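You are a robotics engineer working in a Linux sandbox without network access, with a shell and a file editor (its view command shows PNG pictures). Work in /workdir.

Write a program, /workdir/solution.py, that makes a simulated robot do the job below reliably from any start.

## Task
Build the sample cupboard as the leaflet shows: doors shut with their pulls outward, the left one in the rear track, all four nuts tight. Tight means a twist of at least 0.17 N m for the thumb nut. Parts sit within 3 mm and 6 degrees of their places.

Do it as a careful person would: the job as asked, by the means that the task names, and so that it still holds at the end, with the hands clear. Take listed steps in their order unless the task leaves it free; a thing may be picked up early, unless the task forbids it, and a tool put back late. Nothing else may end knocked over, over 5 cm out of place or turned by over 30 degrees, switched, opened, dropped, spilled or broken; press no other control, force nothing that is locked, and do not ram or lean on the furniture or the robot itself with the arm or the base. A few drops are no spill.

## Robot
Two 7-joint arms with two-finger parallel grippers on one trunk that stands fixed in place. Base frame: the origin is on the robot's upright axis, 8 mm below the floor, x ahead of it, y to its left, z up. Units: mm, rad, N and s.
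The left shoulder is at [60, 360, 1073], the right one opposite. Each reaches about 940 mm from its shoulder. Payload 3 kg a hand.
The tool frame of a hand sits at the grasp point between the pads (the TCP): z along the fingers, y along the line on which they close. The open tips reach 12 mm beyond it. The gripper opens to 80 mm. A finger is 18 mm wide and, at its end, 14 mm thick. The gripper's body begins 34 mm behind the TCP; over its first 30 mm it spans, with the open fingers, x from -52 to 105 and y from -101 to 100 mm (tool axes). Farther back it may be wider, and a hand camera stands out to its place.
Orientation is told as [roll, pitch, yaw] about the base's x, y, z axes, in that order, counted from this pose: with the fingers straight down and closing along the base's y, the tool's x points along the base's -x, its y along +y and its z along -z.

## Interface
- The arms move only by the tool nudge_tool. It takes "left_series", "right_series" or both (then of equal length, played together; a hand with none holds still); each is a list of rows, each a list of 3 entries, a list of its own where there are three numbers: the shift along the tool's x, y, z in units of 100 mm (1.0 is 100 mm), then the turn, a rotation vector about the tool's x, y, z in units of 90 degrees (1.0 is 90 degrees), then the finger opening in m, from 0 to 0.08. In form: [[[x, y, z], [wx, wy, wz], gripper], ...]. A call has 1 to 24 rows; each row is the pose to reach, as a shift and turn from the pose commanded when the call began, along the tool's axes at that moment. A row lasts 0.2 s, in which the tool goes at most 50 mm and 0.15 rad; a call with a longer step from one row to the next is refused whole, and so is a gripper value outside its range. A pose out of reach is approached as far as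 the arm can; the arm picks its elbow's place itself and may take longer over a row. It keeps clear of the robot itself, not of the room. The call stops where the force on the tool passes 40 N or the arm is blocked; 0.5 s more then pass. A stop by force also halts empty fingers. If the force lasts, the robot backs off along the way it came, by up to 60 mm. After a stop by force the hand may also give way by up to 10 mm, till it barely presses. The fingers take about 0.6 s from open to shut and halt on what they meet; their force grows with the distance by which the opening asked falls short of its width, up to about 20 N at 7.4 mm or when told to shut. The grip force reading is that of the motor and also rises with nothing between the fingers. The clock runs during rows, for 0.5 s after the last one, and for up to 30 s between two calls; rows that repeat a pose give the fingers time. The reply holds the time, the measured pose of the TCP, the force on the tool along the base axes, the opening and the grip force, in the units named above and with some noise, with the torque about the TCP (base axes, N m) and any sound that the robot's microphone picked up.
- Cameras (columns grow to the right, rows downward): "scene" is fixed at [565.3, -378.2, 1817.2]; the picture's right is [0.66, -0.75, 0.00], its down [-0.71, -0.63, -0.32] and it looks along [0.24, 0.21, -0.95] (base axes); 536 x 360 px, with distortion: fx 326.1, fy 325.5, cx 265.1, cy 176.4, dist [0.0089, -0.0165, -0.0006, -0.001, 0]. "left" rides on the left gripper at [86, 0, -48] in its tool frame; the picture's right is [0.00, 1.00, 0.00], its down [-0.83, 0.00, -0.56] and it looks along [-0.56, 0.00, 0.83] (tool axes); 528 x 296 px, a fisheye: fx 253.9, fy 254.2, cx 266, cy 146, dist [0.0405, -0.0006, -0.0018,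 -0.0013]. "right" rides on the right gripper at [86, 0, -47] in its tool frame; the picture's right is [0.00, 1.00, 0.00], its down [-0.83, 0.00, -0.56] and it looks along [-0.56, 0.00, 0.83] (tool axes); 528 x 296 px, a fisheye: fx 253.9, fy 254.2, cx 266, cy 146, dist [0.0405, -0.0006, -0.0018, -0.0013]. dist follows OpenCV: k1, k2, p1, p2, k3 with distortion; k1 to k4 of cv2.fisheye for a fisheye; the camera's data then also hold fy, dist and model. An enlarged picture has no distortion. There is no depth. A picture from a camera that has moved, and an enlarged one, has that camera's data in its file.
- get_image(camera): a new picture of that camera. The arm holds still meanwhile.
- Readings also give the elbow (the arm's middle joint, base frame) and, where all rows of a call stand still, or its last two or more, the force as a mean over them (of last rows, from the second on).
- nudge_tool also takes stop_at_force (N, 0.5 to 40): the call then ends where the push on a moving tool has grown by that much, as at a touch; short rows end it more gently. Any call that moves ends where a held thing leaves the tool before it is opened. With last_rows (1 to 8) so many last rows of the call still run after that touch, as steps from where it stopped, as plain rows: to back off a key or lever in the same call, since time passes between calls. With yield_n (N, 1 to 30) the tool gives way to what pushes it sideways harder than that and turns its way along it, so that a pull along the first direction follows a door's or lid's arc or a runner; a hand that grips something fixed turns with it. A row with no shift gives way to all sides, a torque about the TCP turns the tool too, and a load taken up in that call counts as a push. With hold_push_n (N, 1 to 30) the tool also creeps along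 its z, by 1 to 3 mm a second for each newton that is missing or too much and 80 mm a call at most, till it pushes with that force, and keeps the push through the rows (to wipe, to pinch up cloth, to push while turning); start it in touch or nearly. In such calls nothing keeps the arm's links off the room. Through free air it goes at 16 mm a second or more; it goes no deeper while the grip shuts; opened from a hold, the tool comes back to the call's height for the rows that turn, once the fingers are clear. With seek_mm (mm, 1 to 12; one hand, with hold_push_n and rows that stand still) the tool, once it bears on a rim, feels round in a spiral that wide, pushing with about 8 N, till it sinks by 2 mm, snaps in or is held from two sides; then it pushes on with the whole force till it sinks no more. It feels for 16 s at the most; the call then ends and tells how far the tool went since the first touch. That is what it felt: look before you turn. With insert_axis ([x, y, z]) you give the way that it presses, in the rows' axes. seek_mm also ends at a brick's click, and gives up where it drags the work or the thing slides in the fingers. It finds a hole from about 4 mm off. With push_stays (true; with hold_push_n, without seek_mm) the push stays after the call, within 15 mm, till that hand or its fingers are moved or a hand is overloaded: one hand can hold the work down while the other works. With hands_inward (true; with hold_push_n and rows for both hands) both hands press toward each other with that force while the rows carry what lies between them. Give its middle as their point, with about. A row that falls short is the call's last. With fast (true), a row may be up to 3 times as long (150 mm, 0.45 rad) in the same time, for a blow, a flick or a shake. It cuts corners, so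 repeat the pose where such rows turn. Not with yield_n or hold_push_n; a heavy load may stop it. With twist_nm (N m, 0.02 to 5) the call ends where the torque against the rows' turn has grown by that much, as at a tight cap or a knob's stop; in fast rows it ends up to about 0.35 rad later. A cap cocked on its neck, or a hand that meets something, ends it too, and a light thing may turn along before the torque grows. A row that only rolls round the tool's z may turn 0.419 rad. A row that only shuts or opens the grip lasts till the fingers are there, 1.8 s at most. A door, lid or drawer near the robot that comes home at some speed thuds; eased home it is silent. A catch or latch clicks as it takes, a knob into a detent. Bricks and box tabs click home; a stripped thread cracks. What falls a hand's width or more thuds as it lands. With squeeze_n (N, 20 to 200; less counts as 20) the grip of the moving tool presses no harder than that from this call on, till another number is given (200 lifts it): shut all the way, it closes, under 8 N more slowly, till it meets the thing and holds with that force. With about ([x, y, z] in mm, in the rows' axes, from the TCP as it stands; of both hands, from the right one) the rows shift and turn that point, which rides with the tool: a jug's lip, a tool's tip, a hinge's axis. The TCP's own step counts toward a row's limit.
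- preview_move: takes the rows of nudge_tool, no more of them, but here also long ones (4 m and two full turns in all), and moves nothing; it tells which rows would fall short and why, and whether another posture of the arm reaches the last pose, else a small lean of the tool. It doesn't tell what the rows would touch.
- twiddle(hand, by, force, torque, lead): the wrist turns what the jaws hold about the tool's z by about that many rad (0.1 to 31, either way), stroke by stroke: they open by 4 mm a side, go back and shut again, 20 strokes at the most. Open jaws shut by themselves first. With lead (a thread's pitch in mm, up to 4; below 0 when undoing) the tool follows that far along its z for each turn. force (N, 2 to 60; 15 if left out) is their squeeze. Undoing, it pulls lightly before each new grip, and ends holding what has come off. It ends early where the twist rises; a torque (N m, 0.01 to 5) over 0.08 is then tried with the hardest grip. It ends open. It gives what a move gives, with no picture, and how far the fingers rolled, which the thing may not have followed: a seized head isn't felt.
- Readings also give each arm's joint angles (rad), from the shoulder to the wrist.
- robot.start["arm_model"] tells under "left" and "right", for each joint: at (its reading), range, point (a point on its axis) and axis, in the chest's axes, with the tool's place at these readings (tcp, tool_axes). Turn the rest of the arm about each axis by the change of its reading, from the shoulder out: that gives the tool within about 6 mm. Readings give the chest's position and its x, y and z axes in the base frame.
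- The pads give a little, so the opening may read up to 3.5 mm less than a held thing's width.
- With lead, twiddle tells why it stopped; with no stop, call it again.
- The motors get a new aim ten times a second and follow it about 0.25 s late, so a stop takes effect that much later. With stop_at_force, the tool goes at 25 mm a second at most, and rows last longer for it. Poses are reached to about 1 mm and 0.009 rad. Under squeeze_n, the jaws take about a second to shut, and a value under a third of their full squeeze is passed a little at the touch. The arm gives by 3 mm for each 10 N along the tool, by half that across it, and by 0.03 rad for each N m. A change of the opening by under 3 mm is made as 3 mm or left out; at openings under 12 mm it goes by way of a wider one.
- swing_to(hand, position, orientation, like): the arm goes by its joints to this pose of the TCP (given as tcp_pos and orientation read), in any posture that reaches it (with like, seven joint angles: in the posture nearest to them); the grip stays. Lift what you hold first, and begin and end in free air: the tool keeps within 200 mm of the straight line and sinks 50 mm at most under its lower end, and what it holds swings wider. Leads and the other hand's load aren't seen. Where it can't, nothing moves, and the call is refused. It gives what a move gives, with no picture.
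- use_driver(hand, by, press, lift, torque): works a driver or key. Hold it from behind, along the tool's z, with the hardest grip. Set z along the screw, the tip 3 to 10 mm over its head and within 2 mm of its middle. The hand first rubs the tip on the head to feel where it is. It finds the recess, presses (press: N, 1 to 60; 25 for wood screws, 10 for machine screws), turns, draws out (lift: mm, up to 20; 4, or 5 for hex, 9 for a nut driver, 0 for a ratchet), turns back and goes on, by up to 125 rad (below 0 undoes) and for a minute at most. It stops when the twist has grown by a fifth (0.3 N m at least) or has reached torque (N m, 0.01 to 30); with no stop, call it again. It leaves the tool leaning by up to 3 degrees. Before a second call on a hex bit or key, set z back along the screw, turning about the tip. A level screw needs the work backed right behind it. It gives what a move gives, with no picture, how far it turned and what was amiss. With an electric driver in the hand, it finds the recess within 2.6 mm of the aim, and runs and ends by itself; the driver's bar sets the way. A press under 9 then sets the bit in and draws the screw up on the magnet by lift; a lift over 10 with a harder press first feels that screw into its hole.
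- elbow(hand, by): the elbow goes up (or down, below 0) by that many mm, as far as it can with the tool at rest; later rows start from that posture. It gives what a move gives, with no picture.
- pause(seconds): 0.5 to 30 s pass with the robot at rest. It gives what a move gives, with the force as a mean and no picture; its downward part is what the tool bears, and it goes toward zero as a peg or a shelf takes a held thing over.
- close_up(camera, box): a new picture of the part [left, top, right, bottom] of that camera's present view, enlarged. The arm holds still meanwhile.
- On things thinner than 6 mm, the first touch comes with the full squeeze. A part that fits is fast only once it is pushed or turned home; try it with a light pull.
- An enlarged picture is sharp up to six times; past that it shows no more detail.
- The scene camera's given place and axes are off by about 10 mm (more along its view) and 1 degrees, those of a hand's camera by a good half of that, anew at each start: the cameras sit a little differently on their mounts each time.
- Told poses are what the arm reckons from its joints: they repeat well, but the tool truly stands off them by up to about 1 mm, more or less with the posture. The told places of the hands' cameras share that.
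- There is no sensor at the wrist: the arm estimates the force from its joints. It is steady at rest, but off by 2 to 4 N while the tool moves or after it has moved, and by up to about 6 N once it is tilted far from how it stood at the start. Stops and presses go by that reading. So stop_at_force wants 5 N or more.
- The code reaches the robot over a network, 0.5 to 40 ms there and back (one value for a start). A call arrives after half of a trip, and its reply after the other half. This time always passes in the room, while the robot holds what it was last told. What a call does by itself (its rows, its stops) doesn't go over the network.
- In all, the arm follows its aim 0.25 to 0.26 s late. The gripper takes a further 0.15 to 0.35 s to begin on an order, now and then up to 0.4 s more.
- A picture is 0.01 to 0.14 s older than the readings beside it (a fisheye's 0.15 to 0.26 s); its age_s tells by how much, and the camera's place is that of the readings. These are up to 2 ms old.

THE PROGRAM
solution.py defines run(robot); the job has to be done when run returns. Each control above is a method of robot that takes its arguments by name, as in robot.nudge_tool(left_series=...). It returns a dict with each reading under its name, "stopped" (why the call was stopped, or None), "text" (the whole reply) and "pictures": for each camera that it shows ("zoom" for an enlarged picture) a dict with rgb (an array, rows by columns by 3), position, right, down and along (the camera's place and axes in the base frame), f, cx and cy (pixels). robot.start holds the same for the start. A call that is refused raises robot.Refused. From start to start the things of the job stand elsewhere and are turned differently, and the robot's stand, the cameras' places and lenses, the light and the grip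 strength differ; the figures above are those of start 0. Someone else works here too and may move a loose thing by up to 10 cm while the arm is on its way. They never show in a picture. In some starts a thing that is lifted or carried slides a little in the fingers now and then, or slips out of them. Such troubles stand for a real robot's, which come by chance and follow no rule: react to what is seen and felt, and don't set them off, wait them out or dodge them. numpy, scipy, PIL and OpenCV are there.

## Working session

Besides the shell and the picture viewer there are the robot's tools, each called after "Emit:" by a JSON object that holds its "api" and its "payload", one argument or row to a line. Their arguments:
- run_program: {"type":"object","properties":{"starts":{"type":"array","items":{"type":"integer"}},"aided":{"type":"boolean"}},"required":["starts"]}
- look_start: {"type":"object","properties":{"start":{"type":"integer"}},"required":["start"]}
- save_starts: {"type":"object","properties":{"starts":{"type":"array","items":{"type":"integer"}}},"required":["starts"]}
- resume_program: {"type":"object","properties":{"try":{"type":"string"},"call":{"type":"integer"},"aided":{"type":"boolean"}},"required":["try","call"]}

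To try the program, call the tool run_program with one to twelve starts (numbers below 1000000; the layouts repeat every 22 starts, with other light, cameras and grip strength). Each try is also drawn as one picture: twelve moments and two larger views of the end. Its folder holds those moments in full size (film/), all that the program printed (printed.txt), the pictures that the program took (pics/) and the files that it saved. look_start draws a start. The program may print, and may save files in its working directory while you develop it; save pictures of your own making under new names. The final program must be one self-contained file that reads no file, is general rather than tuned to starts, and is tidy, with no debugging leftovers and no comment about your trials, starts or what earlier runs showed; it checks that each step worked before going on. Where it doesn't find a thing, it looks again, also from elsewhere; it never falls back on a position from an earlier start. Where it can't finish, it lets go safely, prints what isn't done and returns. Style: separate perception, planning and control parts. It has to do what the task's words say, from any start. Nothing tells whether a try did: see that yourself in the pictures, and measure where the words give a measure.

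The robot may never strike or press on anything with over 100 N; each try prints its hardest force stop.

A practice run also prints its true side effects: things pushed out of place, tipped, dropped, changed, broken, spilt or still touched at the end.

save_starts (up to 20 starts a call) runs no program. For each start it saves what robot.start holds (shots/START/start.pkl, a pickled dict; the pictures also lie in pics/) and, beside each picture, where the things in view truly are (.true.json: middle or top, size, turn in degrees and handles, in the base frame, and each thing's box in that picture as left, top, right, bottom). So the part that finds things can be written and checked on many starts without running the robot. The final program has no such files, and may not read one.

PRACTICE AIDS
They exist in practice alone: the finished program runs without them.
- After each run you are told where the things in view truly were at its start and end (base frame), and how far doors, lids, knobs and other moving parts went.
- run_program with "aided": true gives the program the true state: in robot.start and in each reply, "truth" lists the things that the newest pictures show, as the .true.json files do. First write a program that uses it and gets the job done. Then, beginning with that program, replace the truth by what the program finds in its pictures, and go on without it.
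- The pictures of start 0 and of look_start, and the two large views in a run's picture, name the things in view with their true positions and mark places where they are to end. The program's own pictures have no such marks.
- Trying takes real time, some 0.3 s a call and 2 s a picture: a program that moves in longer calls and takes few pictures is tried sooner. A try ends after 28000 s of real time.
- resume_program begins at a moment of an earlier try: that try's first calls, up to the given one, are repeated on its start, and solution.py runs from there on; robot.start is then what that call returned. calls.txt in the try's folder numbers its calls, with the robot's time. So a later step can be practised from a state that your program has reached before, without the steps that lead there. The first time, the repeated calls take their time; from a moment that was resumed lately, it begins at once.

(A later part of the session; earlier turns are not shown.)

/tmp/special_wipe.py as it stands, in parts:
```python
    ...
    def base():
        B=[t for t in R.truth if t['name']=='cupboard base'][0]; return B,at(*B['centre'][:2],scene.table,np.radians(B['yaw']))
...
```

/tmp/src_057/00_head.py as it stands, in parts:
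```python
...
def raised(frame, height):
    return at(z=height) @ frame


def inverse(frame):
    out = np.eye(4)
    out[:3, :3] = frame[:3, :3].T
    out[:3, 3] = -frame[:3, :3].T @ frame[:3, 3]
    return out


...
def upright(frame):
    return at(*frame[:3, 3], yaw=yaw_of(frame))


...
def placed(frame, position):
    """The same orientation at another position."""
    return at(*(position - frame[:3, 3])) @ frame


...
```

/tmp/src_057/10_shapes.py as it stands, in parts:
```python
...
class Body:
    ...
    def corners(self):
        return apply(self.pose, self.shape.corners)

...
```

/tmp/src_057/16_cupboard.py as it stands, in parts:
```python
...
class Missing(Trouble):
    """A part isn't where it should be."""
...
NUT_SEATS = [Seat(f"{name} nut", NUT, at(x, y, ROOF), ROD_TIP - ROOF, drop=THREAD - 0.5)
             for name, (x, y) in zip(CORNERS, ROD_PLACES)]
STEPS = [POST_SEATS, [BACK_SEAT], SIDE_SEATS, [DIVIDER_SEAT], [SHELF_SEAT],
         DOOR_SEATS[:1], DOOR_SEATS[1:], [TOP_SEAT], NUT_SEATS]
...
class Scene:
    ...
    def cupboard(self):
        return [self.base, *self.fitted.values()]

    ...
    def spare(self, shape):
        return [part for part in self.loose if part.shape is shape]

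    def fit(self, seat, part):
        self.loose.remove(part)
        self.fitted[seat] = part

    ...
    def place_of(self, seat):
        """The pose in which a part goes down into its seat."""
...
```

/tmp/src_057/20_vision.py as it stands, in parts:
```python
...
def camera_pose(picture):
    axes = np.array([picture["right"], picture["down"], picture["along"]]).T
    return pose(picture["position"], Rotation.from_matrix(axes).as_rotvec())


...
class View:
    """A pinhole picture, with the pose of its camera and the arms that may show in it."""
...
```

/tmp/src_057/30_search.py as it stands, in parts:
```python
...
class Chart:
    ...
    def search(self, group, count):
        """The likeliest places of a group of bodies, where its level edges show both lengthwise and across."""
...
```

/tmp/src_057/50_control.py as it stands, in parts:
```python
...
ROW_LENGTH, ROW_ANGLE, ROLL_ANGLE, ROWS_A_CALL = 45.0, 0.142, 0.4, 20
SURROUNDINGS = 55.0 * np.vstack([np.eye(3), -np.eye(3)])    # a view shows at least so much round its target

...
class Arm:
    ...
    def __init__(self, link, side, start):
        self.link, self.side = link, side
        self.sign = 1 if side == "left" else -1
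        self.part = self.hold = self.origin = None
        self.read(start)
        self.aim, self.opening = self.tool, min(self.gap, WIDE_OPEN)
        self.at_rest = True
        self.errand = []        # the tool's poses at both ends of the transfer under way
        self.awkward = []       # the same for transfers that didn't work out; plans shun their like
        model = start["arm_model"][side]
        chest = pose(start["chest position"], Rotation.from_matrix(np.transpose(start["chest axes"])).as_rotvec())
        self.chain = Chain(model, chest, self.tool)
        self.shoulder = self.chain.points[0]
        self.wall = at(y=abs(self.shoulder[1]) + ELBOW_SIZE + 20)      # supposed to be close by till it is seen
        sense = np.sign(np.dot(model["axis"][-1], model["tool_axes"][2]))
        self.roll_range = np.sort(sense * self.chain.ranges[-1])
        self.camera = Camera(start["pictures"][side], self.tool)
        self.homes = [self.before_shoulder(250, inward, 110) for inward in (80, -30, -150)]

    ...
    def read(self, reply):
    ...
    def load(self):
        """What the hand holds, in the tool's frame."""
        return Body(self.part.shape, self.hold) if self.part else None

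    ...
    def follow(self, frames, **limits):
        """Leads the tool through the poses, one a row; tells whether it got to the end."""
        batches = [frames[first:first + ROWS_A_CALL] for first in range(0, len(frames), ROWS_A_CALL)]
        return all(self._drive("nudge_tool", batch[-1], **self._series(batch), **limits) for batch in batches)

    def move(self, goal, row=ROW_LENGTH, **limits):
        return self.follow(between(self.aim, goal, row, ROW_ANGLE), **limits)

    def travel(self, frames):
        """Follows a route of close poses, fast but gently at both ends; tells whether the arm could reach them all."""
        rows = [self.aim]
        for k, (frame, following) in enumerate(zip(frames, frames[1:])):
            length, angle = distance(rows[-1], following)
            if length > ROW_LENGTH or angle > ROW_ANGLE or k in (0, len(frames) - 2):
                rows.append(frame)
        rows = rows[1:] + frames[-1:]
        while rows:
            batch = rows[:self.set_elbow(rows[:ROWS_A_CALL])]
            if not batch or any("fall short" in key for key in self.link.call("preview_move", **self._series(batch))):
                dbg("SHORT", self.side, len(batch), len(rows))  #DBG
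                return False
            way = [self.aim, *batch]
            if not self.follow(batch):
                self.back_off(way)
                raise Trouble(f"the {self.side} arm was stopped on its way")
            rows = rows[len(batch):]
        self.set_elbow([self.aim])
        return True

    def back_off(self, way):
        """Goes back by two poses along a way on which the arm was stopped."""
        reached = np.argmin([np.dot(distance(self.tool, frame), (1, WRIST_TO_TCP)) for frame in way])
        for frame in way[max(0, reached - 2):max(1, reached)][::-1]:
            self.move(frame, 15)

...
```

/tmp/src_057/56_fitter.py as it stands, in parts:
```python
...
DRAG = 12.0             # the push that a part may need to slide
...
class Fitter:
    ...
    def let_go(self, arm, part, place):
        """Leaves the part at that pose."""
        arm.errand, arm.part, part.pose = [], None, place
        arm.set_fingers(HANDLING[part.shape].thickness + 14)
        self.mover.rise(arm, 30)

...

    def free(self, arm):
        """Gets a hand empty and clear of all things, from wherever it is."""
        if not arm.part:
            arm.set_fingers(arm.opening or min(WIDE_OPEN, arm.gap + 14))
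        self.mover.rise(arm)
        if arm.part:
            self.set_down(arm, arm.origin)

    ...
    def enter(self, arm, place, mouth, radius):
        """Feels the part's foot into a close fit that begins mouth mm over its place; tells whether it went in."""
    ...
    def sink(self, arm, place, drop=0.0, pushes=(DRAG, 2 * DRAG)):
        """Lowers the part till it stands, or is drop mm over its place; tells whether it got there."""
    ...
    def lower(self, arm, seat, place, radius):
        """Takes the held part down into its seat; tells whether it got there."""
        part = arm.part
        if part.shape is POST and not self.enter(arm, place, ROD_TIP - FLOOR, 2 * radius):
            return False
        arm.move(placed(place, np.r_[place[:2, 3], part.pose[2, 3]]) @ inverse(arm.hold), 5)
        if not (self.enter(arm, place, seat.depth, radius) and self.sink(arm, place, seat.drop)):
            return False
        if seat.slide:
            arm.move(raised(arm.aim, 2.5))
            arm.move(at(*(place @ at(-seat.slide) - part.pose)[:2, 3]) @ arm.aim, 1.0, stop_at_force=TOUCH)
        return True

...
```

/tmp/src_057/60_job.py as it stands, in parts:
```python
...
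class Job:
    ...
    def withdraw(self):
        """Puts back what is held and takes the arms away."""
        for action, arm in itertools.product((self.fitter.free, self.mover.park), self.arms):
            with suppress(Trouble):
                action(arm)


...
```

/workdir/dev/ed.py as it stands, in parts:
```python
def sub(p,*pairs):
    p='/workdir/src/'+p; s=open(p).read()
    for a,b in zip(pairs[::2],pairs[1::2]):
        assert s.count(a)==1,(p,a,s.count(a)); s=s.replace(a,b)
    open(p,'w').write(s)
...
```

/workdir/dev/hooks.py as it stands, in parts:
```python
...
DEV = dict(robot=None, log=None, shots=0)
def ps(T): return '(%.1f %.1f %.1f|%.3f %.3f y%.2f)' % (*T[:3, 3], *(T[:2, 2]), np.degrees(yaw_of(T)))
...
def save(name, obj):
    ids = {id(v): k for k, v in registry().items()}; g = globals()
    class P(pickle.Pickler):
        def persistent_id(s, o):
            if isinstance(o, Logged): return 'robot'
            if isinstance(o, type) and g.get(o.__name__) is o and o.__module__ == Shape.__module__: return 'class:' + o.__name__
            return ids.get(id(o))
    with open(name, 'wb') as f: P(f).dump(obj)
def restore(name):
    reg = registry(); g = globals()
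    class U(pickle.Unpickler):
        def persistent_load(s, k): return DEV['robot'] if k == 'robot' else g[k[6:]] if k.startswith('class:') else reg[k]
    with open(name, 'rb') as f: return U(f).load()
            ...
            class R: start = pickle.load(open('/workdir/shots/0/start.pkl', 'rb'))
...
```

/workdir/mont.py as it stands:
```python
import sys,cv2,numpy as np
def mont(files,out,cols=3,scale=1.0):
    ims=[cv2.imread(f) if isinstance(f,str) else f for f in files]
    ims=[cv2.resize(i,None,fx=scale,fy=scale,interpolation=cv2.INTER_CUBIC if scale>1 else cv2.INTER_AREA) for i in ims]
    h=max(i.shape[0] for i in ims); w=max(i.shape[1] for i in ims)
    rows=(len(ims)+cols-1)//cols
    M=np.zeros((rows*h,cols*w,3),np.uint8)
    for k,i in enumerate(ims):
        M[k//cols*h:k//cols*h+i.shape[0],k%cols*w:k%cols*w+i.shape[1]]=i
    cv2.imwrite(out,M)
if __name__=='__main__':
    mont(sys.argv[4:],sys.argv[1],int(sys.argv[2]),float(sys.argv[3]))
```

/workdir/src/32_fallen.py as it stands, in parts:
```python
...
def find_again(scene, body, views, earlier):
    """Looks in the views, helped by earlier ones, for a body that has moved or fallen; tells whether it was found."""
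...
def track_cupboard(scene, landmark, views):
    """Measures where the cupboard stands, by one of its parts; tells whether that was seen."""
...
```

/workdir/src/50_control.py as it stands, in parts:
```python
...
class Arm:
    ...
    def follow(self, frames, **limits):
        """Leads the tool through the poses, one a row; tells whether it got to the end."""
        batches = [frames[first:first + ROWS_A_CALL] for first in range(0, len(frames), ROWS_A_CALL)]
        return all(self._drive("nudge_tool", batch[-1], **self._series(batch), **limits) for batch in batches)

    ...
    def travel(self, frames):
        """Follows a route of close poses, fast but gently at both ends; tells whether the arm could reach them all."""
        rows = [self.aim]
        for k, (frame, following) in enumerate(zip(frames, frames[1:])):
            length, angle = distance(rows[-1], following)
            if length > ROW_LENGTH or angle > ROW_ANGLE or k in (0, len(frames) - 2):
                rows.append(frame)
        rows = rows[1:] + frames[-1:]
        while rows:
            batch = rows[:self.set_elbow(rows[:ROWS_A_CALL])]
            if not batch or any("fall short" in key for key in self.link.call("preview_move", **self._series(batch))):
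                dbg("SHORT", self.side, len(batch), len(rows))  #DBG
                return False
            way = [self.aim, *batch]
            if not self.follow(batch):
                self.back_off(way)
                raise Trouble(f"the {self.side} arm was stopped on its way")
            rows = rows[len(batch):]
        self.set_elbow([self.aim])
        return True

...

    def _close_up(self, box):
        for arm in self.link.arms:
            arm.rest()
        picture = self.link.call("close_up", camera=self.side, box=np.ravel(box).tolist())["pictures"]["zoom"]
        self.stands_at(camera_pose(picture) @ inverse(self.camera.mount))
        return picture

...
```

View /tmp/m.png

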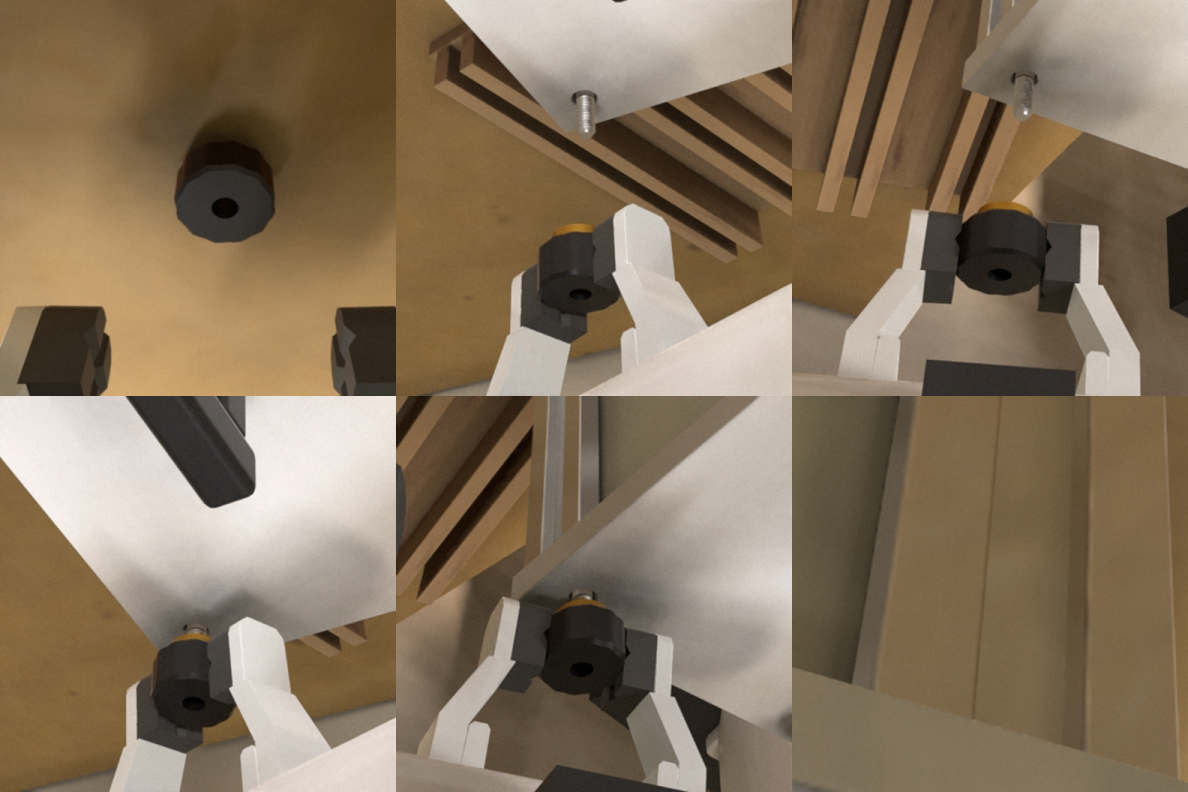

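```bash
cd /workdir; grep -n "^ROOF" src/*.py; python3 - <<'E'
import glob,re,numpy as np,collections
S=[];En=[];low=collections.Counter()
for f in sorted(glob.glob('runs/0[3-5]*/printed.txt')):
    cur=''
    for l in open(f):
        m=re.search(r'== (.*)',l)
        if m: cur=m.group(1)
        if 'aside' in l: cur=''
        if 'TROUBLE lower' in l: low[cur.split()[-1] if cur else '']+=1; 
        if 'nut' in cur:
            m=re.search(r'sunk (-?[\d.]+)',l)
            if m: S.append((float(m.group(1)),f[5:18]))
            m=re.search(r'enter \[.*?\] (-?[\d.]+)',l)
            if m: En.append((float(m.group(1)),f[5:18]))
print(len(S),np.histogram([s for s,_ in S],np.arange(-2,4.1,0.5))[0],sorted(S)[-8:])
print(len(En),np.histogram([s for s,_ in En],np.arange(-8,4.1,0.5))[0],sorted(En)[-12:]);print(low)
E
grep -h "stopped on its way\|elbow was stopped" runs/0[3-5]*/printed.txt | cut -c1-150 | head; cd runs/058_start287/pics; ls | grep png | sort -n | awk -F_ '$1>735 && $1<800' | tr '\n' ' '; awk '$2>940 && $2<1003 {printf "%s %s %s | ",$1,$2,$4} END{print ""}' ../calls.txt | sed 's/nudge_tool/n/g;s/preview_move/pv/g;s/close_up/C/g'
```

```text
src/10_shapes.py:170:ROOF = FLOOR + POST_HEIGHT + 10     # the top's upper face
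0 [0 0 0 0 0 0 0 0 0 0 0 0] []
0 [0 0 0 0 0 0 0 0 0 0 0 0 0 0 0 0 0 0 0 0 0 0 0 0] []
Counter()
Stopped, as the left arm was stopped on its way. Not done: rear left nut.
740_zoom.png 761_zoom.png 769_zoom.png 781_zoom.png 793_zoom.png 673 941.2 pause | 674 941.2 C | 675 941.2 C | 676 944.0 swing_to | 677 945.1 swing_to | 678 945.1 pv | 679 949.6 n | 680 949.7 pv | 681 950.9 n | 682 952.2 swing_to | 683 953.2 swing_to | 684 954.3 swing_to | 685 954.3 pv | 686 958.8 n | 687 958.9 pv | 688 961.2 n | 689 962.5 pause | 690 962.5 C | 691 963.3 n | 692 965.7 n | 693 967.2 n | 694 967.9 n | 695 969.9 n | 696 970.8 n | 697 971.0 pv | 698 973.3 n | 699 974.9 n | 700 975.6 n | 701 976.7 n | 702 977.5 n | 703 978.6 swing_to | 704 979.6 swing_to | 705 979.6 pv | 706 981.0 n | 707 981.3 pv | 708 983.2 n | 709 984.4 pause | 710 984.5 C | 711 987.2 swing_to | 712 988.3 swing_to | 713 988.3 pv | 714 989.6 n | 715 989.7 pv | 716 991.6 n | 717 992.9 pause | 718 992.9 C | 719 994.1 n | 720 994.9 n | 721 996.0 n | 722 996.8 n | 723 997.9 swing_to | 724 998.9 swing_to | 725 999.0 pv | 726 1000.3 n | 727 1000.6 pv | 728 1001.9 n | 
```

```bash
cd /workdir; cat dev/d; ls runs/057_start280 | grep -v pkl; python3 - <<'E'
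import glob,re,numpy as np,collections
S=[];En=[];low=collections.Counter()
for f in sorted(glob.glob('runs/0[3-5]*/*.txt')+glob.glob('runs/0[3-5]*/*.log')):
    if 'calls' in f: continue
    cur=''
    for l in open(f):
        m=re.search(r'== (.*)',l)
        if m: cur=m.group(1)
        if 'aside' in l: cur=''
        if 'TROUBLE lower' in l: low[cur.split()[-1] if cur else '']+=1; 
        if 'stopped on its way' in l or 'elbow was stopped' in l: print(f,l[:120].strip())
        if 'nut' in cur:
            m=re.search(r'sunk (-?[\d.]+)',l)
            if m: S.append((float(m.group(1)),f[5:18]))
            m=re.search(r'enter \[.*?\] (-?[\d.]+)',l)
            if m: En.append((float(m.group(1)),f[5:18]))
print(len(S),np.histogram([s for s,_ in S],np.arange(-2,4.1,0.5))[0],sorted(S)[-8:])
print(len(En),np.histogram([s for s,_ in En],np.arange(-8,4.1,0.5))[0],sorted(En)[-12:]);print(low)
E
cd runs/058_start287/pics; ls | grep png | sort -n | awk -F_ '$1>715 && $1<800' | tr '\n' ' '; python3 /workdir/mont.py /tmp/m.png 3 0.75 740_zoom.png 761_zoom.png 769_zoom.png
```

```text
#!/bin/bash
# dev/d RUN [grep -E pattern]
grep '^\[' /workdir/runs/$1/dbg.txt | grep -E "${2:-.}" | sed -E 's/ +/ /g; s/ [0-9]+s c[0-9]+\]//; s/^\[//; s/\[ /[/g; s/ \]/]/g' | cut -c1-${W:-170}
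calls.txt
dbg.txt
film
film.png
pics
printed.txt
solution.py
v
runs/036_start198/dbg.txt [997 1372s c183] TROUBLE the left arm was stopped on its way advance>finish>tighten>reach_nut>go_over>make_way>go><genex
runs/058_start271/printed.txt Stopped, as the left arm was stopped on its way. Not done: rear left nut.
304 [  0   0   0   3  88 171  34   3   4   1   0   0] [(1.7, '053_start257/'), (1.8, '044_start243/'), (1.9, '053_start257/'), (2.0, '053_start249/'), (2.1, '039_start211/'), (2.1, '039_start211/'), (2.4, '053_start256/'), (2.7, '053_start256/')]
402 [  4  18  15  87 138  29   7   1   0   1   1   9   3  17  25   9   5  10
   9   1   0   0   0   0] [(4.2, '053_start248/'), (4.2, '053_start248/'), (4.3, '053_start248/'), (4.3, '053_start248/'), (4.3, '053_start248/'), (4.3, '053_start248/'), (4.4, '053_start248/'), (4.4, '053_start248/'), (5.4, '053_start248/'), (5.5, '053_start248/'), (5.5, '053_start248/'), (5.5, '053_start248/')]
Counter({'nut': 5, 'post': 4, 'top': 2, 'panel': 1, 'divider': 1})
724_zoom.png 725_zoom.png 740_zoom.png 761_zoom.png 769_zoom.png 781_zoom.png 793_zoom.png 
```

View /tmp/m.png

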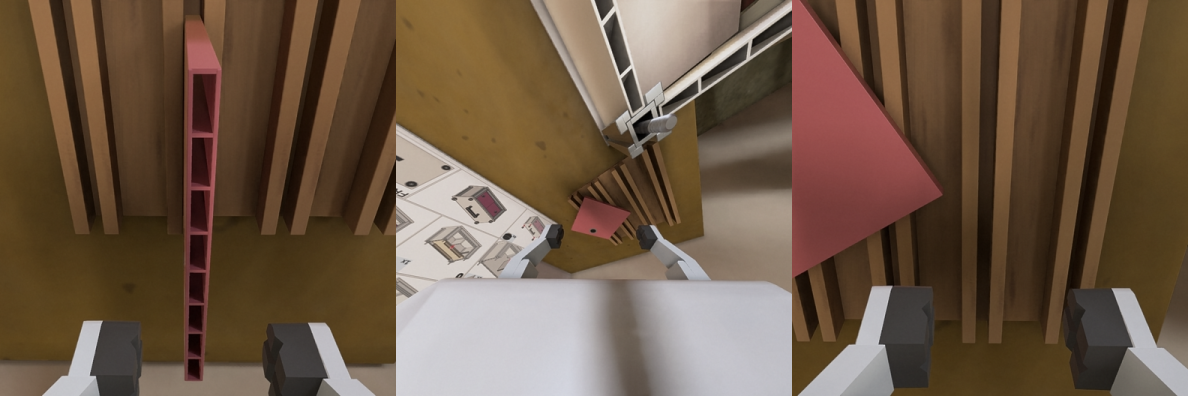

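```bash
cd /workdir; for r in 053_start256 039_start211 053_start248; do echo $r; W=130 dev/d $r | grep -B9 -A16 "TROUBLE lower" | grep -v "station\|align\|facing" | tail -22; done; W=130 dev/d 036_start198 | grep -B4 -A4 "stopped on"; cat dev/hooks.py
```

```text
053_start256
810 measured thumb nut 0.81 [4.06 -0.4 0.91 0.02 0.03 0.]
814 gripped 23.6 [0.9 -1.3 -1.2]
815 lifted 23.6 [-0.6 -0.8 -1.7]
--
1086 adjusted 0.71 0.79 [-0.1 -0.11 0.03 0.55 -0.29 -0.47]
1086 held [-1.93 3.91 -2.39 -39.53 -18.98 0.13]
1097 enter [0 0] -5.3 [-2.4 1.3 -0.6]
1098 sunk 2.7 [-4.8 -0.5 7.3] [0.01 -0.14 -0.02]
1099 sunk 2.4 [-5.8 -1.6 11.3] [0.07 -0.11 0.04]
1099 TROUBLE lower
1113 tracked 0.77 [5.27 -2.65 1.46 -0. -0.84 1.68]
1113 adjusted 0.68 0.8 [-0.5 0.11 0.44 -0.97 0.09 -1.8]
1113 held [1.1 -2.65 -0.23 -110.27 -37.69 0.01]
1118 enter [0 0] -5.9 [-1.6 1.9 -2.4]
1119 sunk 0.4 [-2.9 1.9 -0.4] [-0.1 -0.17 0.04]
1124 tracked 0.7 [0.45 0.21 -0.2 -0.9 -0.52 2.46]
1124 inspected 0.76 [-0.42 -0.69 5.93 -3.86 -3.18 0.02]
1196 twist 0.3 0.3 [(896.0, -134.0)]
1197 twist 0.3 0.42 [(896.0, -140.0)]
1198 twist 0.3 0.44 [(896.0, -141.0)]
1199 twist 0.3 0.47 [(896.0, -143.0)]
1204 tracked 0.75 [0.52 -0.69 -0.34 0.22 -0.57 4.32]
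039_start211
975 tracked 0.84 [0.06 -0.51 -0.34 -3.44 -0.34 2.38]
975 adjusted 0.78 0.83 [-0.15 0.62 -0.07 -1.9 -0.23 -1.12]
975 held [0.77 0.5 -4.69 -10.2 19.41 0.01]
980 enter [0 0] -5.8 [-1.3 -1.1 0.8]
981 sunk 2.1 [-2.9 -1.6 5.5] [-0.11 -0.19 0.05]
982 sunk 2.1 [-4.2 -2. 9.7] [-0.11 -0.11 0.02]
982 TROUBLE lower
996 tracked 0.84 [2.54 -0.49 0.14 -2.18 0.1 -6.53]
996 adjusted 0.77 0.83 [0. 0.73 -0.28 -1.76 -0.33 0.69]
996 held [-0.08 -0.37 -1.94 -11.59 34.3 0.33]
1008 enter [0 0] -6.2 [-1.5 -1.7 1.5]
1009 sunk 0.6 [2.1 0.3 1.] [-0.08 -0.16 0.01]
1014 tracked 0.75 [0.07 0.13 -0.31 2.19 -5.54 -5.42]
1014 inspected 0.75 [0.27 -0.21 6.16 -10.92 -4.97 -0.01]
1101 twist 0.3 2.07 [(899.0, 4.0)]
1102 twist 0.3 2.09 [(899.0, 4.0)]
1103 twist 0.3 2.1 [(899.0, 3.0)]
053_start248
1094 enter [-0.6 -0.6] 4.2 [1.9 -1. -0.1]
1099 enter [0.6 -0.6] 4.4 [1.5 -2. 0.2]
1111 enter [-0.6 0.6] 4.2 [2.2 -1.3 1.2]
1112 TROUBLE lower
1126 tracked 0.58 [-1.42 0.44 0.03 0.25 -0.99 -4.9]
1126 adjusted 0.85 0.72 [0.39 0.03 -0.53 0.09 1.67 -2.13]
1126 held [0.41 0.49 0.84 -1.71 -0.35 0.1]
1131 enter [0 0] 5.5 [1.7 -0.3 2.6]
1136 enter [0. 1.4] 5.4 [1.2 -0.1 1.4]
1141 enter [0. -1.4] 5.5 [2.6 -1.8 0.5]
1149 enter [1.4 0.] 5.5 [1.5 -2.6 1.]
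988 sunk 0.7 [-2.4 -0.6 4.8] [0.11 -0.02 0.23]
993 tracked 0.78 [-0.81 -1.16 -0.54 -5.89 3.53 -2.34]
993 inspected 0.72 [-1.44 -0.13 6.14 -13.95 -1.55 -0.]
993 swivel left 2 11 11
997 TROUBLE the left arm was stopped on its way advance>finish>tighten>reach_nut>go_over>make_way>go><genexpr>>try_to_go>travel
1001 swivel left 2 4 4
1089 twist 0.3 1.73 [(912.0, -139.0)]
1090 twist 0.3 1.76 [(912.0, -139.0)]
1091 twist 0.3 1.8 [(912.0, -139.0)]
# dev only
import sys, os, time, pickle, traceback
sys.path.insert(0, '/workdir/dev'); sys.path.insert(0, '/workdir')
from log import Logged, load
from mont import mont
cv2.setNumThreads(1)
np.set_printoptions(precision=2, suppress=True, linewidth=200)
K6 = np.array([1, 1, 1, 1e3, 1e3, 1e3])
DEV = dict(robot=None, log=None, shots=0)
def ps(T): return '(%.1f %.1f %.1f|%.3f %.3f y%.2f)' % (*T[:3, 3], *(T[:2, 2]), np.degrees(yaw_of(T)))
def dbg(*a):
    r = DEV['robot']
    if r is None:
        if DEV.get('loud'): print(*a)
        return
    print('[%d %.0fs c%.0f]' % (r.n, r.clock, time.process_time()), *a, file=DEV['log'], flush=True)
def registry():
    g = globals(); reg = {}
    for k, v in list(g.items()):
        if isinstance(v, Shape) and k.isupper(): reg['shape:' + v.name] = v
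    for step in STEPS:
        for seat in step: reg['seat:' + seat.name] = seat
    return reg
def _view_state(v):
    d = {k: x for k, x in v.__dict__.items() if k not in ('edges', 'edge_distances', 'image')}
    return d
def _view_set(v, d):
    v.__dict__.update(d); v.image = cv2.GaussianBlur(np.float32(cv2.imread(d['file'])[:, :, ::-1]), (0, 0), 0.6)
_view_init = View.__init__
def _view_new(v, picture, *a, **k):
    _view_init(v, picture, *a, **k); v.file = picture.get('file')
View.__init__, View.__getstate__, View.__setstate__ = _view_new, _view_state, _view_set
def save(name, obj):
    ids = {id(v): k for k, v in registry().items()}; g = globals()
    class P(pickle.Pickler):
        def persistent_id(s, o):
            if isinstance(o, Logged): return 'robot'
            if isinstance(o, type) and g.get(o.__name__) is o and o.__module__ == Shape.__module__: return 'class:' + o.__name__
            return ids.get(id(o))
    with open(name, 'wb') as f: P(f).dump(obj)
def restore(name):
    reg = registry(); g = globals()
    class U(pickle.Unpickler):
        def persistent_load(s, k): return DEV['robot'] if k == 'robot' else g[k[6:]] if k.startswith('class:') else reg[k]
    with open(name, 'rb') as f: return U(f).load()
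def keep(tag, **things):
    if DEV['robot'] is not None: save('%s_%04d.pkl' % (tag, DEV['robot'].n), things)
def draw(view, bodies, others=(), k=1):
    im = cv2.resize(np.clip(view.image, 0, 255).astype(np.uint8)[:, :, ::-1], None, fx=k, fy=k, interpolation=cv2.INTER_CUBIC).copy()
    for b in bodies:
        o = Outline(b, view, [c for c in [*bodies, *others] if c is not b])
        if not len(o): continue
        o.find_edges(4); s = o.matches(np.zeros(len(o)), 0.9)[1]
        for p, q in zip(o.pixels, s):
            x, y = np.round((p + .5) * k - .5).astype(int); im[y:y + 2, x:x + 2] = (0, 255, 0) if q > 0.4 else (0, 0, 255)
    return im
NAMES = {'cupboard base': BASE, 'corner post': POST, 'back panel': BACK, 'side panel': SIDE, 'sliding door': DOOR, 'divider panel': DIVIDER, 'lipped shelf': SHELF, 'cupboard top': TOP, 'thumb nut': NUT}
def check(bodies, truth):
    return [int(min([np.linalg.norm(b.middle - t['centre']) for b in bodies if b.shape is NAMES[t['name']]], default=999) + .5) for t in truth if t['name'] in NAMES]
Scout.lost_at = {}; Job.cramped = False; Arm.awkward = []; Arm.errand = []
_run = run
def run(robot):
    DEV['robot'] = Logged(robot); DEV['log'] = open('dbg.txt', 'w')
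    try:
        if RESUME: DEV['robot'].n = int(RESUME[-8:-4]); resume(restore(RESUME))
        else: _run(DEV['robot'])
    except Exception:
        dbg(traceback.format_exc()); print(traceback.format_exc()[-100:])
    dbg('end')
def extra(r): return {k: v for k, v in r.items() if k not in ('text', 'pictures', 'truth', 'stopped', 'clock') and not k.startswith(('left_', 'right_', 'chest'))}
def resume(D):
    job = D['job']
    for arm in job.arms: arm.read(DEV['robot'].start)
    mend(job)
    if os.path.exists('/workdir/dev/special.py'): exec(open('/workdir/dev/special.py').read(), globals()); return special(job)
    job.build(); job.withdraw()
def blockers(arm, tool, gap, obstacles, margin, load=None):
    P = Posture(arm, tool)
    if P.spare < 0: return ['posture %.0f b%.2f r%.2f' % (P.stretch, P.bend, P.spare_roll)]
    return ['%s/%s %.0f' % (b.shape.name, o.shape.name, c) for b in P.bodies(gap) + ([Body(load.shape, tool @ load.pose)] if load else []) for o in obstacles for c in [clearance([b], [o])] if c < margin]
def why(arms, part, place, obstacles, square=False, n=6):
    others = without(obstacles, part); out = []; o = HANDLING[part.shape].opening
    for T in Site(arms, part.shape, others).all_transfers(square):
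        for yaw in even_turns(part.shape.symmetry or 2):
            a, b = blockers(T.arm, part.pose @ T.grasp, o, others, 2), blockers(T.arm, place @ at(yaw=yaw) @ T.grasp, o, others, 1)
            out.append((-min([9] + [-50 if x.startswith('posture') else float(x.split()[-1]) for x in a + b]), '%s %.2f %s pick %s put %s' % (T.arm.side, T.cost, ps(T.grasp @ FINGERS_DOWN), a[:3], b[:3])))
    print(len(out), 'options'); [print('  ', o[1]) for o in sorted(out)[:n]]
def where(e): return '>'.join(f.name for f in traceback.extract_tb(e.__traceback__)[1:])
def mend(job):
    if len(job.scene.room) < 3: job.scene.furnish(job.scene.corner)
    if not hasattr(job, 'entered'): job.entered = []
    if not hasattr(job, 'done'):
        job.done = list(job.scene.fitted); job.workplace = job.worker = None
    for a in job.arms:
        a.awkward = []
        if not hasattr(a, 'chain'):
            class R: start = pickle.load(open('/workdir/shots/0/start.pkl', 'rb'))
            b = Link(R).arms[SIDES.index(a.side)]; a.chain, a.roll_range, a.homes, a.wall = b.chain, b.roll_range, b.homes, job.scene.corner
            if not hasattr(a, 'joints'):
                a.joints = b.joints
                for f in between(b.tool, a.aim, 20, 0.07): a.joints = a.chain.reach(a.joints, f)[0]
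def nut_truth(arm): return [(t['centre'][2], t['yaw']) for t in getattr(DEV['robot'], 'truth', None) or [] if t['name'] == 'thumb nut' and np.hypot(*(np.array(t['centre']) - arm.tool[:3, 3])[:2]) < 25]

if globals().get('DROPS'):
    _travel, _dropped, _rng, _persist = Arm.travel, [], np.random.default_rng(), Job.persist
    def travel(arm, frames):
        p = arm.part
        if p and any(n in p.shape.name for n in DROPS) and p not in _dropped and len(frames) > 8:
            _dropped.append(p); _travel(arm, frames[:int(len(frames) * _rng.uniform(0.3, 1.0))])
            arm.opening = 60; arm.follow([arm.aim] * 3); arm.set_fingers(0)
        return _travel(arm, frames)
    def persist(job, *a):
        if not any(n in p.shape.name for n in DROPS for p in job.scene.loose): raise Trouble('test over')
        return _persist(job, *a)
    Arm.travel, Job.persist = travel, persist
```

```bash
cd /workdir; sed -n 298,418p src/40_plan.py; sed -n 160,200p src/10_shapes.py; sed -n 60,125p src/16_cupboard.py
```

```text
def tool_on(spot, level, yaw, tilt):
    """The tool's pose with the pads' middle at that spot and level."""
    return at(*spot, level, yaw) @ pose(turn=(0, tilt, 0)) @ FINGERS_DOWN @ at(z=-PAD_MIDDLE)


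@cache
def grasps_of(shape, tilts):
    """(grasp, cost) for each way to hold a shape with the palm clear of it."""
    handling, found = HANDLING[shape], []
    ways = itertools.product(enumerate(handling.spots), handling.levels, handling.yaws, tilts)
    for (rank, spot), level, yaw, tilt in ways:
        grasp = tool_on(spot, level, yaw, tilt)
        if clearance(hand_bodies(grasp, 0)[1:], [Body(shape, at())]) > 4:
            found.append((grasp, 0.1 * rank + 0.06 * (level - handling.levels[0]) + 0.5 * abs(tilt) + 3 * tilt ** 2))
    return found


def footings_of(nut):
    """A nut's footing, seen from the nut; one that rests on a face has it any way round."""
    rest = rest_of(nut.pose)
    return [inverse(rest) @ at(yaw=yaw) for yaw in even_turns(1 if rest is NUT_RESTS[1] else 17)]


def tippings(arms, nut):
    """The ways to tip a fallen nut so far that it settles a quarter turn nearer to upright."""
    for arm, foot, (yaw, before, after) in itertools.product(arms, footings_of(nut), TIPPINGS):
        grasp = foot @ tool_on((0, 0), 14, yaw, before)
        yield Transfer(arm, grasp, 0.0, poise=tool_on((0, 0), 15, yaw, after) @ inverse(grasp))


def extractions(arms, part):
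    """Unusual ways, drawn by lot, to get a part out of a tight corner as it is, with the pads' edge if need be."""
    handling, lots = HANDLING[part.shape], random.Random(0)
    play, footings = (handling.opening - handling.thickness) / 2 - 1.5, footings_of(part)
    for arm in arms * 8000:
        shares = offset, tilt, short, aside, lean = [lots.uniform(-1, 1) for _ in range(5)]
        yaw, poise = lots.choice(handling.yaws), at()
        if part.shape is NUT:
            foot = lots.choice(footings) @ at(yaw=lots.choice(even_turns(4)) + np.pi / 4 * lean)
            grasp, lean, poise = foot @ tool_on((6 * offset, 0), 14, 0, 0.8 * tilt), 0.0, rest_of(part.pose)
        elif part.shape is POST:
            grasp = tool_on((0, 0), POST_HEIGHT * (0.5 + 0.45 * offset), yaw, np.pi / 2 + tilt) @ at(z=-12 * abs(short))
        else:
            spot = handling.leeway * offset, lots.choice(handling.spots)[1]
            grasp = tool_on(spot, lots.choice(handling.levels), yaw, max(STEEP_TILTS) * tilt)
        cost = 0.5 * np.square(shares).sum()
        yield Transfer(arm, grasp, cost, lean=max(LEANS) * lean, aside=play * aside, poise=poise)


def cheapest_first(transfers):
    return sorted(transfers, key=lambda transfer: transfer.cost)


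class Site:
    """How the arms can take up and set down a kind of part among some obstacles."""

    def __init__(self, arms, shape, obstacles):
        self.shape, self.handling, self.obstacles = shape, HANDLING[shape], obstacles
        self.spaces = {arm: Space(arm, obstacles, self.handling.opening) for arm in arms}
        self.known = {}

    def all_transfers(self, square=False):
        """Each usual grasp with each arm; square ones have no tilt."""
        grasps = grasps_of(self.shape, (0.0,) if square else self.handling.tilts)
        return cheapest_first(Transfer(arm, *grasp) for grasp in grasps for arm in self.spaces)

    def effort(self, arm, way, height, margin):
        """What it takes to come from that height down a way, which gives the pose at each; infinite if impossible."""
        space, tool = self.spaces[arm], way(0)
        key = (arm, np.int32(np.round(100 * tool)).tobytes(), height)
            strain = 0.0
            for level in (0, height, 15, 35):
                strain = strain if strain == np.inf else max(strain, space.strain(way(level), margin))
            if strain < np.inf and not space.can_leave(way(height), margin):
                strain = np.inf
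            if strain < np.inf:
                posture, crossing = Posture(arm, tool), max(0.0, -arm.sign * tool[1, 3]) / 250
                room = Solids(posture.bodies(0)[1:5]).clearance(space.obstacles, TRAVEL_GAP)
                strain += 0.02 * abs(posture.roll) + crossing ** 2 + 0.04 * (TRAVEL_GAP - room)
                misses = [distance(tool, frame) for frame in arm.awkward]
                strain += sum(0.6 + (angle < 0.25) for length, angle in misses if length < 30)
            self.known[key] = strain

    def grips_alone(self, transfer):
        """Whether the open hand fits round the part, and the fingers shut on nothing else."""
        hand = hand_bodies(transfer.pick, self.handling.opening)
        shut = Solids(hand_bodies(transfer.approach(0), self.handling.thickness)[:1])
        return (clearance(hand, [Body(self.shape, at())], 1) >= 1
                and shut.clearance(self.spaces[transfer.arm].obstacles, 0.5) >= 0.5)

    def taking(self, transfers, part, margin=2.0):
        """Those of the transfers that can begin at this part, each with its own lean or the least that reaches."""
        flips = [flip for flip in flips_of(self.shape) if self.shape is NUT or tilt_of(part.pose @ flip) < 2.3]
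        for transfer, flip in itertools.product(transfers, flips):
            pads = flip @ transfer.grasp @ at(z=PAD_MIDDLE)
            starts = (replace(transfer, part=part, lean=lean,
                              pick=pads @ pose(turn=(lean, 0, 0)) @ at(0, transfer.aside, -PAD_MIDDLE))
                      for lean in ([transfer.lean] if transfer.lean else self.handling.leans))
            start = next((start for start in starts if Posture(start.arm, part.pose @ start.pick).spare > 0.1), None)
            if start and self.grips_alone(start):
                start.cost += self.effort(start.arm, start.approach, LOOKOUT, margin) + 5 * abs(start.lean)
                if start.cost < np.inf:
                    yield start

    def putting(self, transfers, place, hover):
        """Those of the transfers that can end at this place, however the part's symmetry lets it be turned."""
        for transfer in transfers:
            for goal in (place @ at(yaw=yaw) @ transfer.poise for yaw in even_turns(self.shape.symmetry or 8)):
                put = goal @ transfer.grasp
                effort = self.effort(transfer.arm, partial(raised, put), hover, 1.0)
                if effort < np.inf and Posture(transfer.arm, raised(put, hover)).spare > 0.1:
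                    yield replace(transfer, goal=goal, cost=transfer.cost + effort)

    def first_with_route(self, transfers, hover):
        """The cheapest of the transfers for which the laden arm has a free way, or None."""
        for transfer in cheapest_first(transfers)[:12]:
            laden = Space(transfer.arm, without(self.obstacles, transfer.part), self.handling.thickness,
                          Body(self.shape, inverse(transfer.grasp)))
            ends = [laden.clear_above(transfer.approach(0), self.handling.lift),
        left, right = around((k - (flutes - 1) / 2) * pitch, pitch - 1.25)
        mouth = [(left, -2.75, z), (right, -2.75, z), (right, 2.75, z), (left, 2.75, z)]
        lines += list(zip(mouth, mouth[1:] + mouth[:1]))
    return Shape(name, [block(width, 8, (0, height)), *blocks], rings=rings, lines=lines, symmetry=symmetry)


FLOOR = 15.0            # the base plate's upper face above the table
ROD_TIP = 169.0
ROD_PLACES = [(x, y) for y in (55.0, -55.0) for x in (-135.0, 135.0)]
POST_HEIGHT = 130.0
ROOF = FLOOR + POST_HEIGHT + 10     # the top's upper face
SIGNS = (-1, 1)

# The cupboard's front is towards -y; its left side, seen from there, towards -x.
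BASE = Shape(
    "base",
    [block(299.7, 139.7, (3.7, FLOOR))]
    + [block(around(x, 9.7), around(y, 9.7), (FLOOR, FLOOR + 14)) for x, y in ROD_PLACES]
    + [block(241.8, around(y, 1.95), (FLOOR, FLOOR + 20)) for y in (-66.6, -55, -43.4)]
    + [block(around(6 * s, 1.95), (-43, 40.5), (FLOOR, FLOOR + 15)) for s in SIGNS]
    + [block(13.95, (40.5, 42.4), (FLOOR, FLOOR + 15))],
    rods=[(x, y, 2.95, FLOOR + 14, ROD_TIP - 1.5) for x, y in ROD_PLACES],
    rings=[((x, y, ROD_TIP - 0.3), 2.0, 2) for x, y in ROD_PLACES], symmetry=1)
POST = Shape(
    "corner post",
    [block((4.7 * a, 12.8 * a), (4.7 * b, 12.8 * b), (0, POST_HEIGHT)) for a in SIGNS for b in SIGNS]
    + [block((5.5 * s, 8 * s), 16, (0, POST_HEIGHT)) for s in SIGNS]
    + [block(16, (5.5 * s, 8 * s), (0, POST_HEIGHT)) for s in SIGNS], symmetry=4)
BACK = fluted_panel("back panel", 252.4, 129.4, 15)
SIDE = fluted_panel("side panel", 92.4, 129.4, 5, [block(59.8, (-16, -4), (61.3, 68.3))], symmetry=1)
DIVIDER = fluted_panel("divider", 78, 68, 5)
DOOR = fluted_panel("door", 128, 126, 8, symmetry=1,
                    rings=[((-42, 4.1 * s, 63), r, 1) for s in SIGNS for r in (8.4, 11.5)])
PANELS = (BACK, SIDE, DIVIDER, DOOR)
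SHELF = Shape("shelf", [block(258, 80, (0, 8))] + [block(199.6, (34.2 * s, 38.9 * s), (8, 24)) for s in SIGNS])
TOP = Shape(
    "top",
    [block(299.7, 139.7, (0, 10)), block(110, 13.2, (32.8, 45.8))]
    + [block(around(46 * s, 11.4), 11.4, (10, 32.8)) for s in SIGNS]
    + [block(236, around(y, 2), (-8, 0)) for y in (-68.4, -41.6)],
    rings=[((x, y, 10), 4.05, 2) for x, y in ROD_PLACES], symmetry=1)
DIVIDER_SEAT = Seat("divider", DIVIDER, at(0, -0.8, FLOOR, np.pi / 2), 15)
SHELF_SEAT = Seat("shelf", SHELF, at(0, 0, FLOOR + 68.3), POST_HEIGHT - 68.3, drop=11)
DOOR_SEATS = [Seat("left door", DOOR, at(-57.8, -49.2, FLOOR + 2), 18, slide=4, give=1.5),
              Seat("right door", DOOR, at(57.8, -60.8, FLOOR + 2, np.pi), 18, slide=4, give=3.5)]
TOP_SEAT = Seat("top", TOP, at(0, 0, FLOOR + POST_HEIGHT), ROD_TIP - FLOOR - POST_HEIGHT)
NUT_SEATS = [Seat(f"{name} nut", NUT, at(x, y, ROOF), ROD_TIP - ROOF, drop=THREAD - 0.5)
             for name, (x, y) in zip(CORNERS, ROD_PLACES)]
STEPS = [POST_SEATS, [BACK_SEAT], SIDE_SEATS, [DIVIDER_SEAT], [SHELF_SEAT],
         DOOR_SEATS[:1], DOOR_SEATS[1:], [TOP_SEAT], NUT_SEATS]


def is_in_place(part, frame, play=0.0):
    """Whether a part that is seen at frame is at its supposed pose, or up to play mm over it."""
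    if frame is None:
        return False
    miss = apply(frame, part.shape.middle) - part.middle
    miss[2] -= np.clip(miss[2], 0, play)
    return np.linalg.norm(miss) < TOLERANCE[0] and distance(part.pose, frame)[1] < TOLERANCE[1]


TABLE = Shape("table", [block((0, 900), (-2500, 0), (-40, -1))])
WALL = Shape("wall", [block((-900, 900), (-12, 100), (-700, 1200))])
CLUTTER = Shape("clutter", [block((0, 900), (-900, -35), (0, 60))])


class Scene:
    """What is known of the things on the table."""

    def __init__(self, base):
        self.base = base
        self.table = base.pose[2, 3]
        self.room = []          # the table, the wall at its left end and whatever lies right of the kit
        self.fixtures = []      # things that are no part of the cupboard
        self.loose = []         # parts that are still to go in
        self.fitted = {}        # the part in each seat

    @property
    def cupboard(self):
        return [self.base, *self.fitted.values()]

    @property
    def things(self):
        return [*self.cupboard, *self.loose, *self.fixtures]

    @property
    def obstacles(self):
        return self.things + self.room

    @property
    def corner(self):
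        """The table's front left corner, x pointing to its back."""
        return self.room[0].pose

    @property
    def extent(self):
        """The corners of all the things."""
        return np.concatenate([thing.corners for thing in self.things])

    def furnish(self, corner):
        """Sets up the room round the kit; to the right of it, the table isn't known to be free."""
        right = apply(inverse(corner), self.extent)[:, 1].min()
        self.room = [Body(TABLE, corner), Body(WALL, corner), Body(CLUTTER, corner @ at(y=right))]

    def edge_gap(self, body):
        """How far a body keeps from the table's front edge."""
        return apply(inverse(self.corner), body.corners)[:, 0].min()
```

```bash
cd /workdir; cat > /tmp/e.py <<'E'
exec(open('/workdir/dev/ed.py').read())
sub('50_control.py',
'''SURROUNDINGS = 55.0''',
'''WARY = {"stop_at_force": 18.0}                              # how an arm travels after it was stopped on its way
SURROUNDINGS = 55.0''',
'''        self.at_rest = True
        self.errand = []        #''',
'''        self.at_rest = True
        self.stops = 0          # how often in a row it was stopped on its way
        self.errand = []        #''',
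'''            if not self.follow(batch):
                self.back_off(way)
''',
'''            self.stops = 0 if self.follow(batch, **(WARY if self.stops else {})) else self.stops + 1
            if self.stops:
                self.back_off(way)
''')
sub('56_fitter.py',
'''    def free(self, arm):
        """Gets a hand empty and clear of all things, from wherever it is."""
        if not arm.part:
''',
'''    def abandon(self, arm):
        """Lowers what the hand holds till it bears on something, and lets go of it there."""
        if part := arm.part:
            arm.move(raised(arm.aim, self.scene.table - part.corners[:, 2].min()), 3, stop_at_force=DRAG)
            self.let_go(arm, part, part.pose)

    def free(self, arm):
        """Gets a hand empty and clear of all things, from wherever it is."""
        if arm.part and arm.stops > 1:
            self.abandon(arm)
            raise Missing(self.scene.base, "may have been dragged along")
        if not arm.part:
''',
'''        """Takes the held part down into its seat; tells whether it got there."""
''',
'''        """Takes the held part down into its seat; tells whether it can be let go.

        A nut that sticks on its rod is left to settle there, as pulling it off would lift the cupboard.
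        """
''',
'''        if not (self.enter(arm, place, seat.depth, radius) and self.sink(arm, place, seat.drop)):
''',
'''        if not (self.enter(arm, place, seat.depth, radius) and (self.sink(arm, place, seat.drop) or part.shape is NUT)):
''')
sub('60_job.py',
'''        """Puts back what is held and takes the arms away."""
        for action, arm in itertools.product((self.fitter.free, self.mover.park), self.arms):''',
'''        """Puts back what is held, or else lays it down, and takes the arms away."""
        for action, arm in itertools.product((self.fitter.free, self.fitter.abandon, self.mover.park), self.arms):''')
E
python3 /tmp/e.py; sed -n 125,181p src/16_cupboard.py; cat dev/log.py
cat > /tmp/mk.py <<'E'
exec(open('/workdir/dev/vis.py').read())
import json
DEV['loud']=True
D=restore('/workdir/runs/057_start271/job_0537.pkl'); job=D['job']; sc=job.scene; L,R=job.arms
def pic(n):
    d=json.load(open(f'/workdir/runs/058_start271/pics/{n}_zoom.json')); d['rgb']=cv2.imread(f'/workdir/runs/058_start271/pics/{n}_zoom.png')[:,:,::-1]; return d
for step in STEPS:
    for seat in step:
        if seat not in sc.fitted and seat is not NUT_SEATS[0]:
            p=sc.spare(seat.shape)[0]; sc.fit(seat,p); p.pose=sc.place_of(seat); job.done.append(seat); job.entered.append(seat)
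print(ps(sc.base.pose))
views=[View(pic(n),R.camera.offset) for n in (1200,1205)]
print(find_again(sc,sc.base,views,[])); track_cupboard(sc,sc.base,views); print(ps(sc.base.pose))
nut,=sc.loose
tool=camera_pose(pic(1214))@inverse(L.camera.mount); print(ps(tool),ps(sc.place_of(NUT_SEATS[0])))
t0=camera_pose(pic(1187))@inverse(L.camera.mount)
L.origin=at(*t0[:2,3],sc.table); nut.pose=raised(sc.place_of(NUT_SEATS[0]),17); L.part=nut; L.hold=inverse(tool)@nut.pose
L.origin=placed(upright(t0@L.hold),L.origin[:3,3]); L.opening=0; R.opening=80; job.worker=L; print(ps(L.hold),ps(L.origin))
save('/tmp/job_1156.pkl',D)
E
python3 /tmp/mk.py
```

```text
        return apply(inverse(self.corner), body.corners)[:, 0].min()

    def is_over_base(self, body):
        return self.base.spans(body.middle)

    def is_on_table(self, body):
        """Whether a body stands upright on the bare table."""
        return body.pose[2, 3] < self.table + 4

    def spots_round(self, point, reach):
        """A grid of points a little over the table, and over the cupboard once that has its top."""
        shifts = itertools.product(range(-reach, reach + 1, 30), repeat=2)
        spots = (np.r_[point[:2] + shift, self.table + 20] for shift in shifts)
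        return np.array([spot + ROOF * UP * (TOP_SEAT in self.fitted and self.base.spans(spot))
                         for spot in spots if self.room[0].spans(spot)])

    def spare(self, shape):
        return [part for part in self.loose if part.shape is shape]

    def fit(self, seat, part):
        self.loose.remove(part)
        self.fitted[seat] = part

    def unfit(self, seat, frame):
        """Takes note that the part for a seat isn't in it, but at frame."""
        self.loose.append(self.fitted.pop(seat))
        self.loose[-1].pose = frame

    def group_of(self, body):
        """The bodies that move with this one; the first carries the others."""
        groups = [[carrier, *[part for part in self.loose if carrier.carries(part)]]
                  for carrier in self.fixtures if carrier.shape in (RACK, STAND)]
        return next((group for group in [self.cupboard, *groups] if body in group), [body])

    def note(self, body, frame):
        """Takes note that a body is at frame; its group has slid along with it."""
        group = self.group_of(body)
        shift = frame @ inverse(body.pose)
        if body is not group[0]:
            shift = at(*frame[:2, 3], yaw=yaw_of(shift)) @ at(*-body.pose[:2, 3])
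        for member in group:
            member.pose = shift @ member.pose
        body.pose = frame

    def place_of(self, seat):
        """The pose in which a part goes down into its seat."""
        place = self.base.pose @ seat.pose
        if not seat.posts:
            return place
        mouths = []
        for post in (self.fitted[post_seat] for post_seat in seat.posts):
            slots = [(10.4 * x, 10.4 * y, POST_HEIGHT) for x, y in ((1, 0), (0, 1), (-1, 0), (0, -1))]
            mouths.append(min(apply(inverse(place) @ post.pose, slots), key=lambda mouth: abs(mouth[0])))
        middle, run = np.mean(mouths, axis=0), mouths[1] - mouths[0]
        return place @ at(*middle[:2], yaw=np.arctan(run[1] / run[0]))


"""dev only: record every call, and load a record again"""
import pickle, glob, cv2, time, copy, os, numpy as np
class Logged:
    def __init__(s, robot):
        s._r=robot; s.Refused=robot.Refused; s.start=robot.start; s._f=open('log.pkl','wb'); s.n=0; s.clock=0; s.truth=None
        os.makedirs('v',exist_ok=True); s._put('start',{},robot.start)
    def _put(s,name,kw,r):
        if isinstance(r,dict):
            r=dict(r); r['pictures']={c:{k:v for k,v in p.items() if k!='rgb'} for c,p in r.get('pictures',{}).items()}
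        pickle.dump((name,kw,r),s._f); s._f.flush()
    def __getattr__(s,name):
        if name.startswith('_'): raise AttributeError(name)
        f=getattr(s._r,name)
        def g(**kw):
            s.n+=1
            try: r=f(**kw)
            except s.Refused as e:
                s._put(name,kw,str(e)); raise
            s.clock=r.get('clock',s.clock)
            for c,p in r.get('pictures',{}).items():
                p['file']=os.path.abspath('v/%04d_%s.png'%(s.n,c)); cv2.imwrite(p['file'],np.asarray(p['rgb'],np.uint8)[:,:,::-1])
            if r.get('truth'): s.truth=r['truth']
            s._put(name,kw,r); return r
        return g
def load(d):
    out=[]
    with open(d+'/log.pkl','rb') as f:
        while True:
            try: out.append(pickle.load(f))
            except Exception: break
    return out
(526.4 58.8 742.9|0.000 0.000 y-77.28)
  candidate base (524.6 53.3 742.3|0.001 0.002 y-76.80) 0.79
  candidate base (510.6 48.0 742.2|0.000 0.000 y-74.04) 0.63
  candidate base (528.7 35.6 741.9|-0.000 0.000 y-76.77) 0.53
  found in group base (526.4 58.8 742.9|0.000 0.000 y-77.28) (524.6 53.3 742.3|0.001 0.002 y-76.80)
True
  tracked 0.78 [ 0.04 -0.09 -0.31  0.21 -1.34  0.69]
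(524.6 53.2 742.0|0.000 0.000 y-76.76)
(545.2 201.5 926.3|0.008 -0.032 y126.49) (547.2 197.2 897.0|0.000 0.000 y-76.76)
(-4.2 -0.8 12.5|-0.030 -0.012 y-156.76) (699.1 308.9 742.2|0.000 0.000 y-77.66)
```

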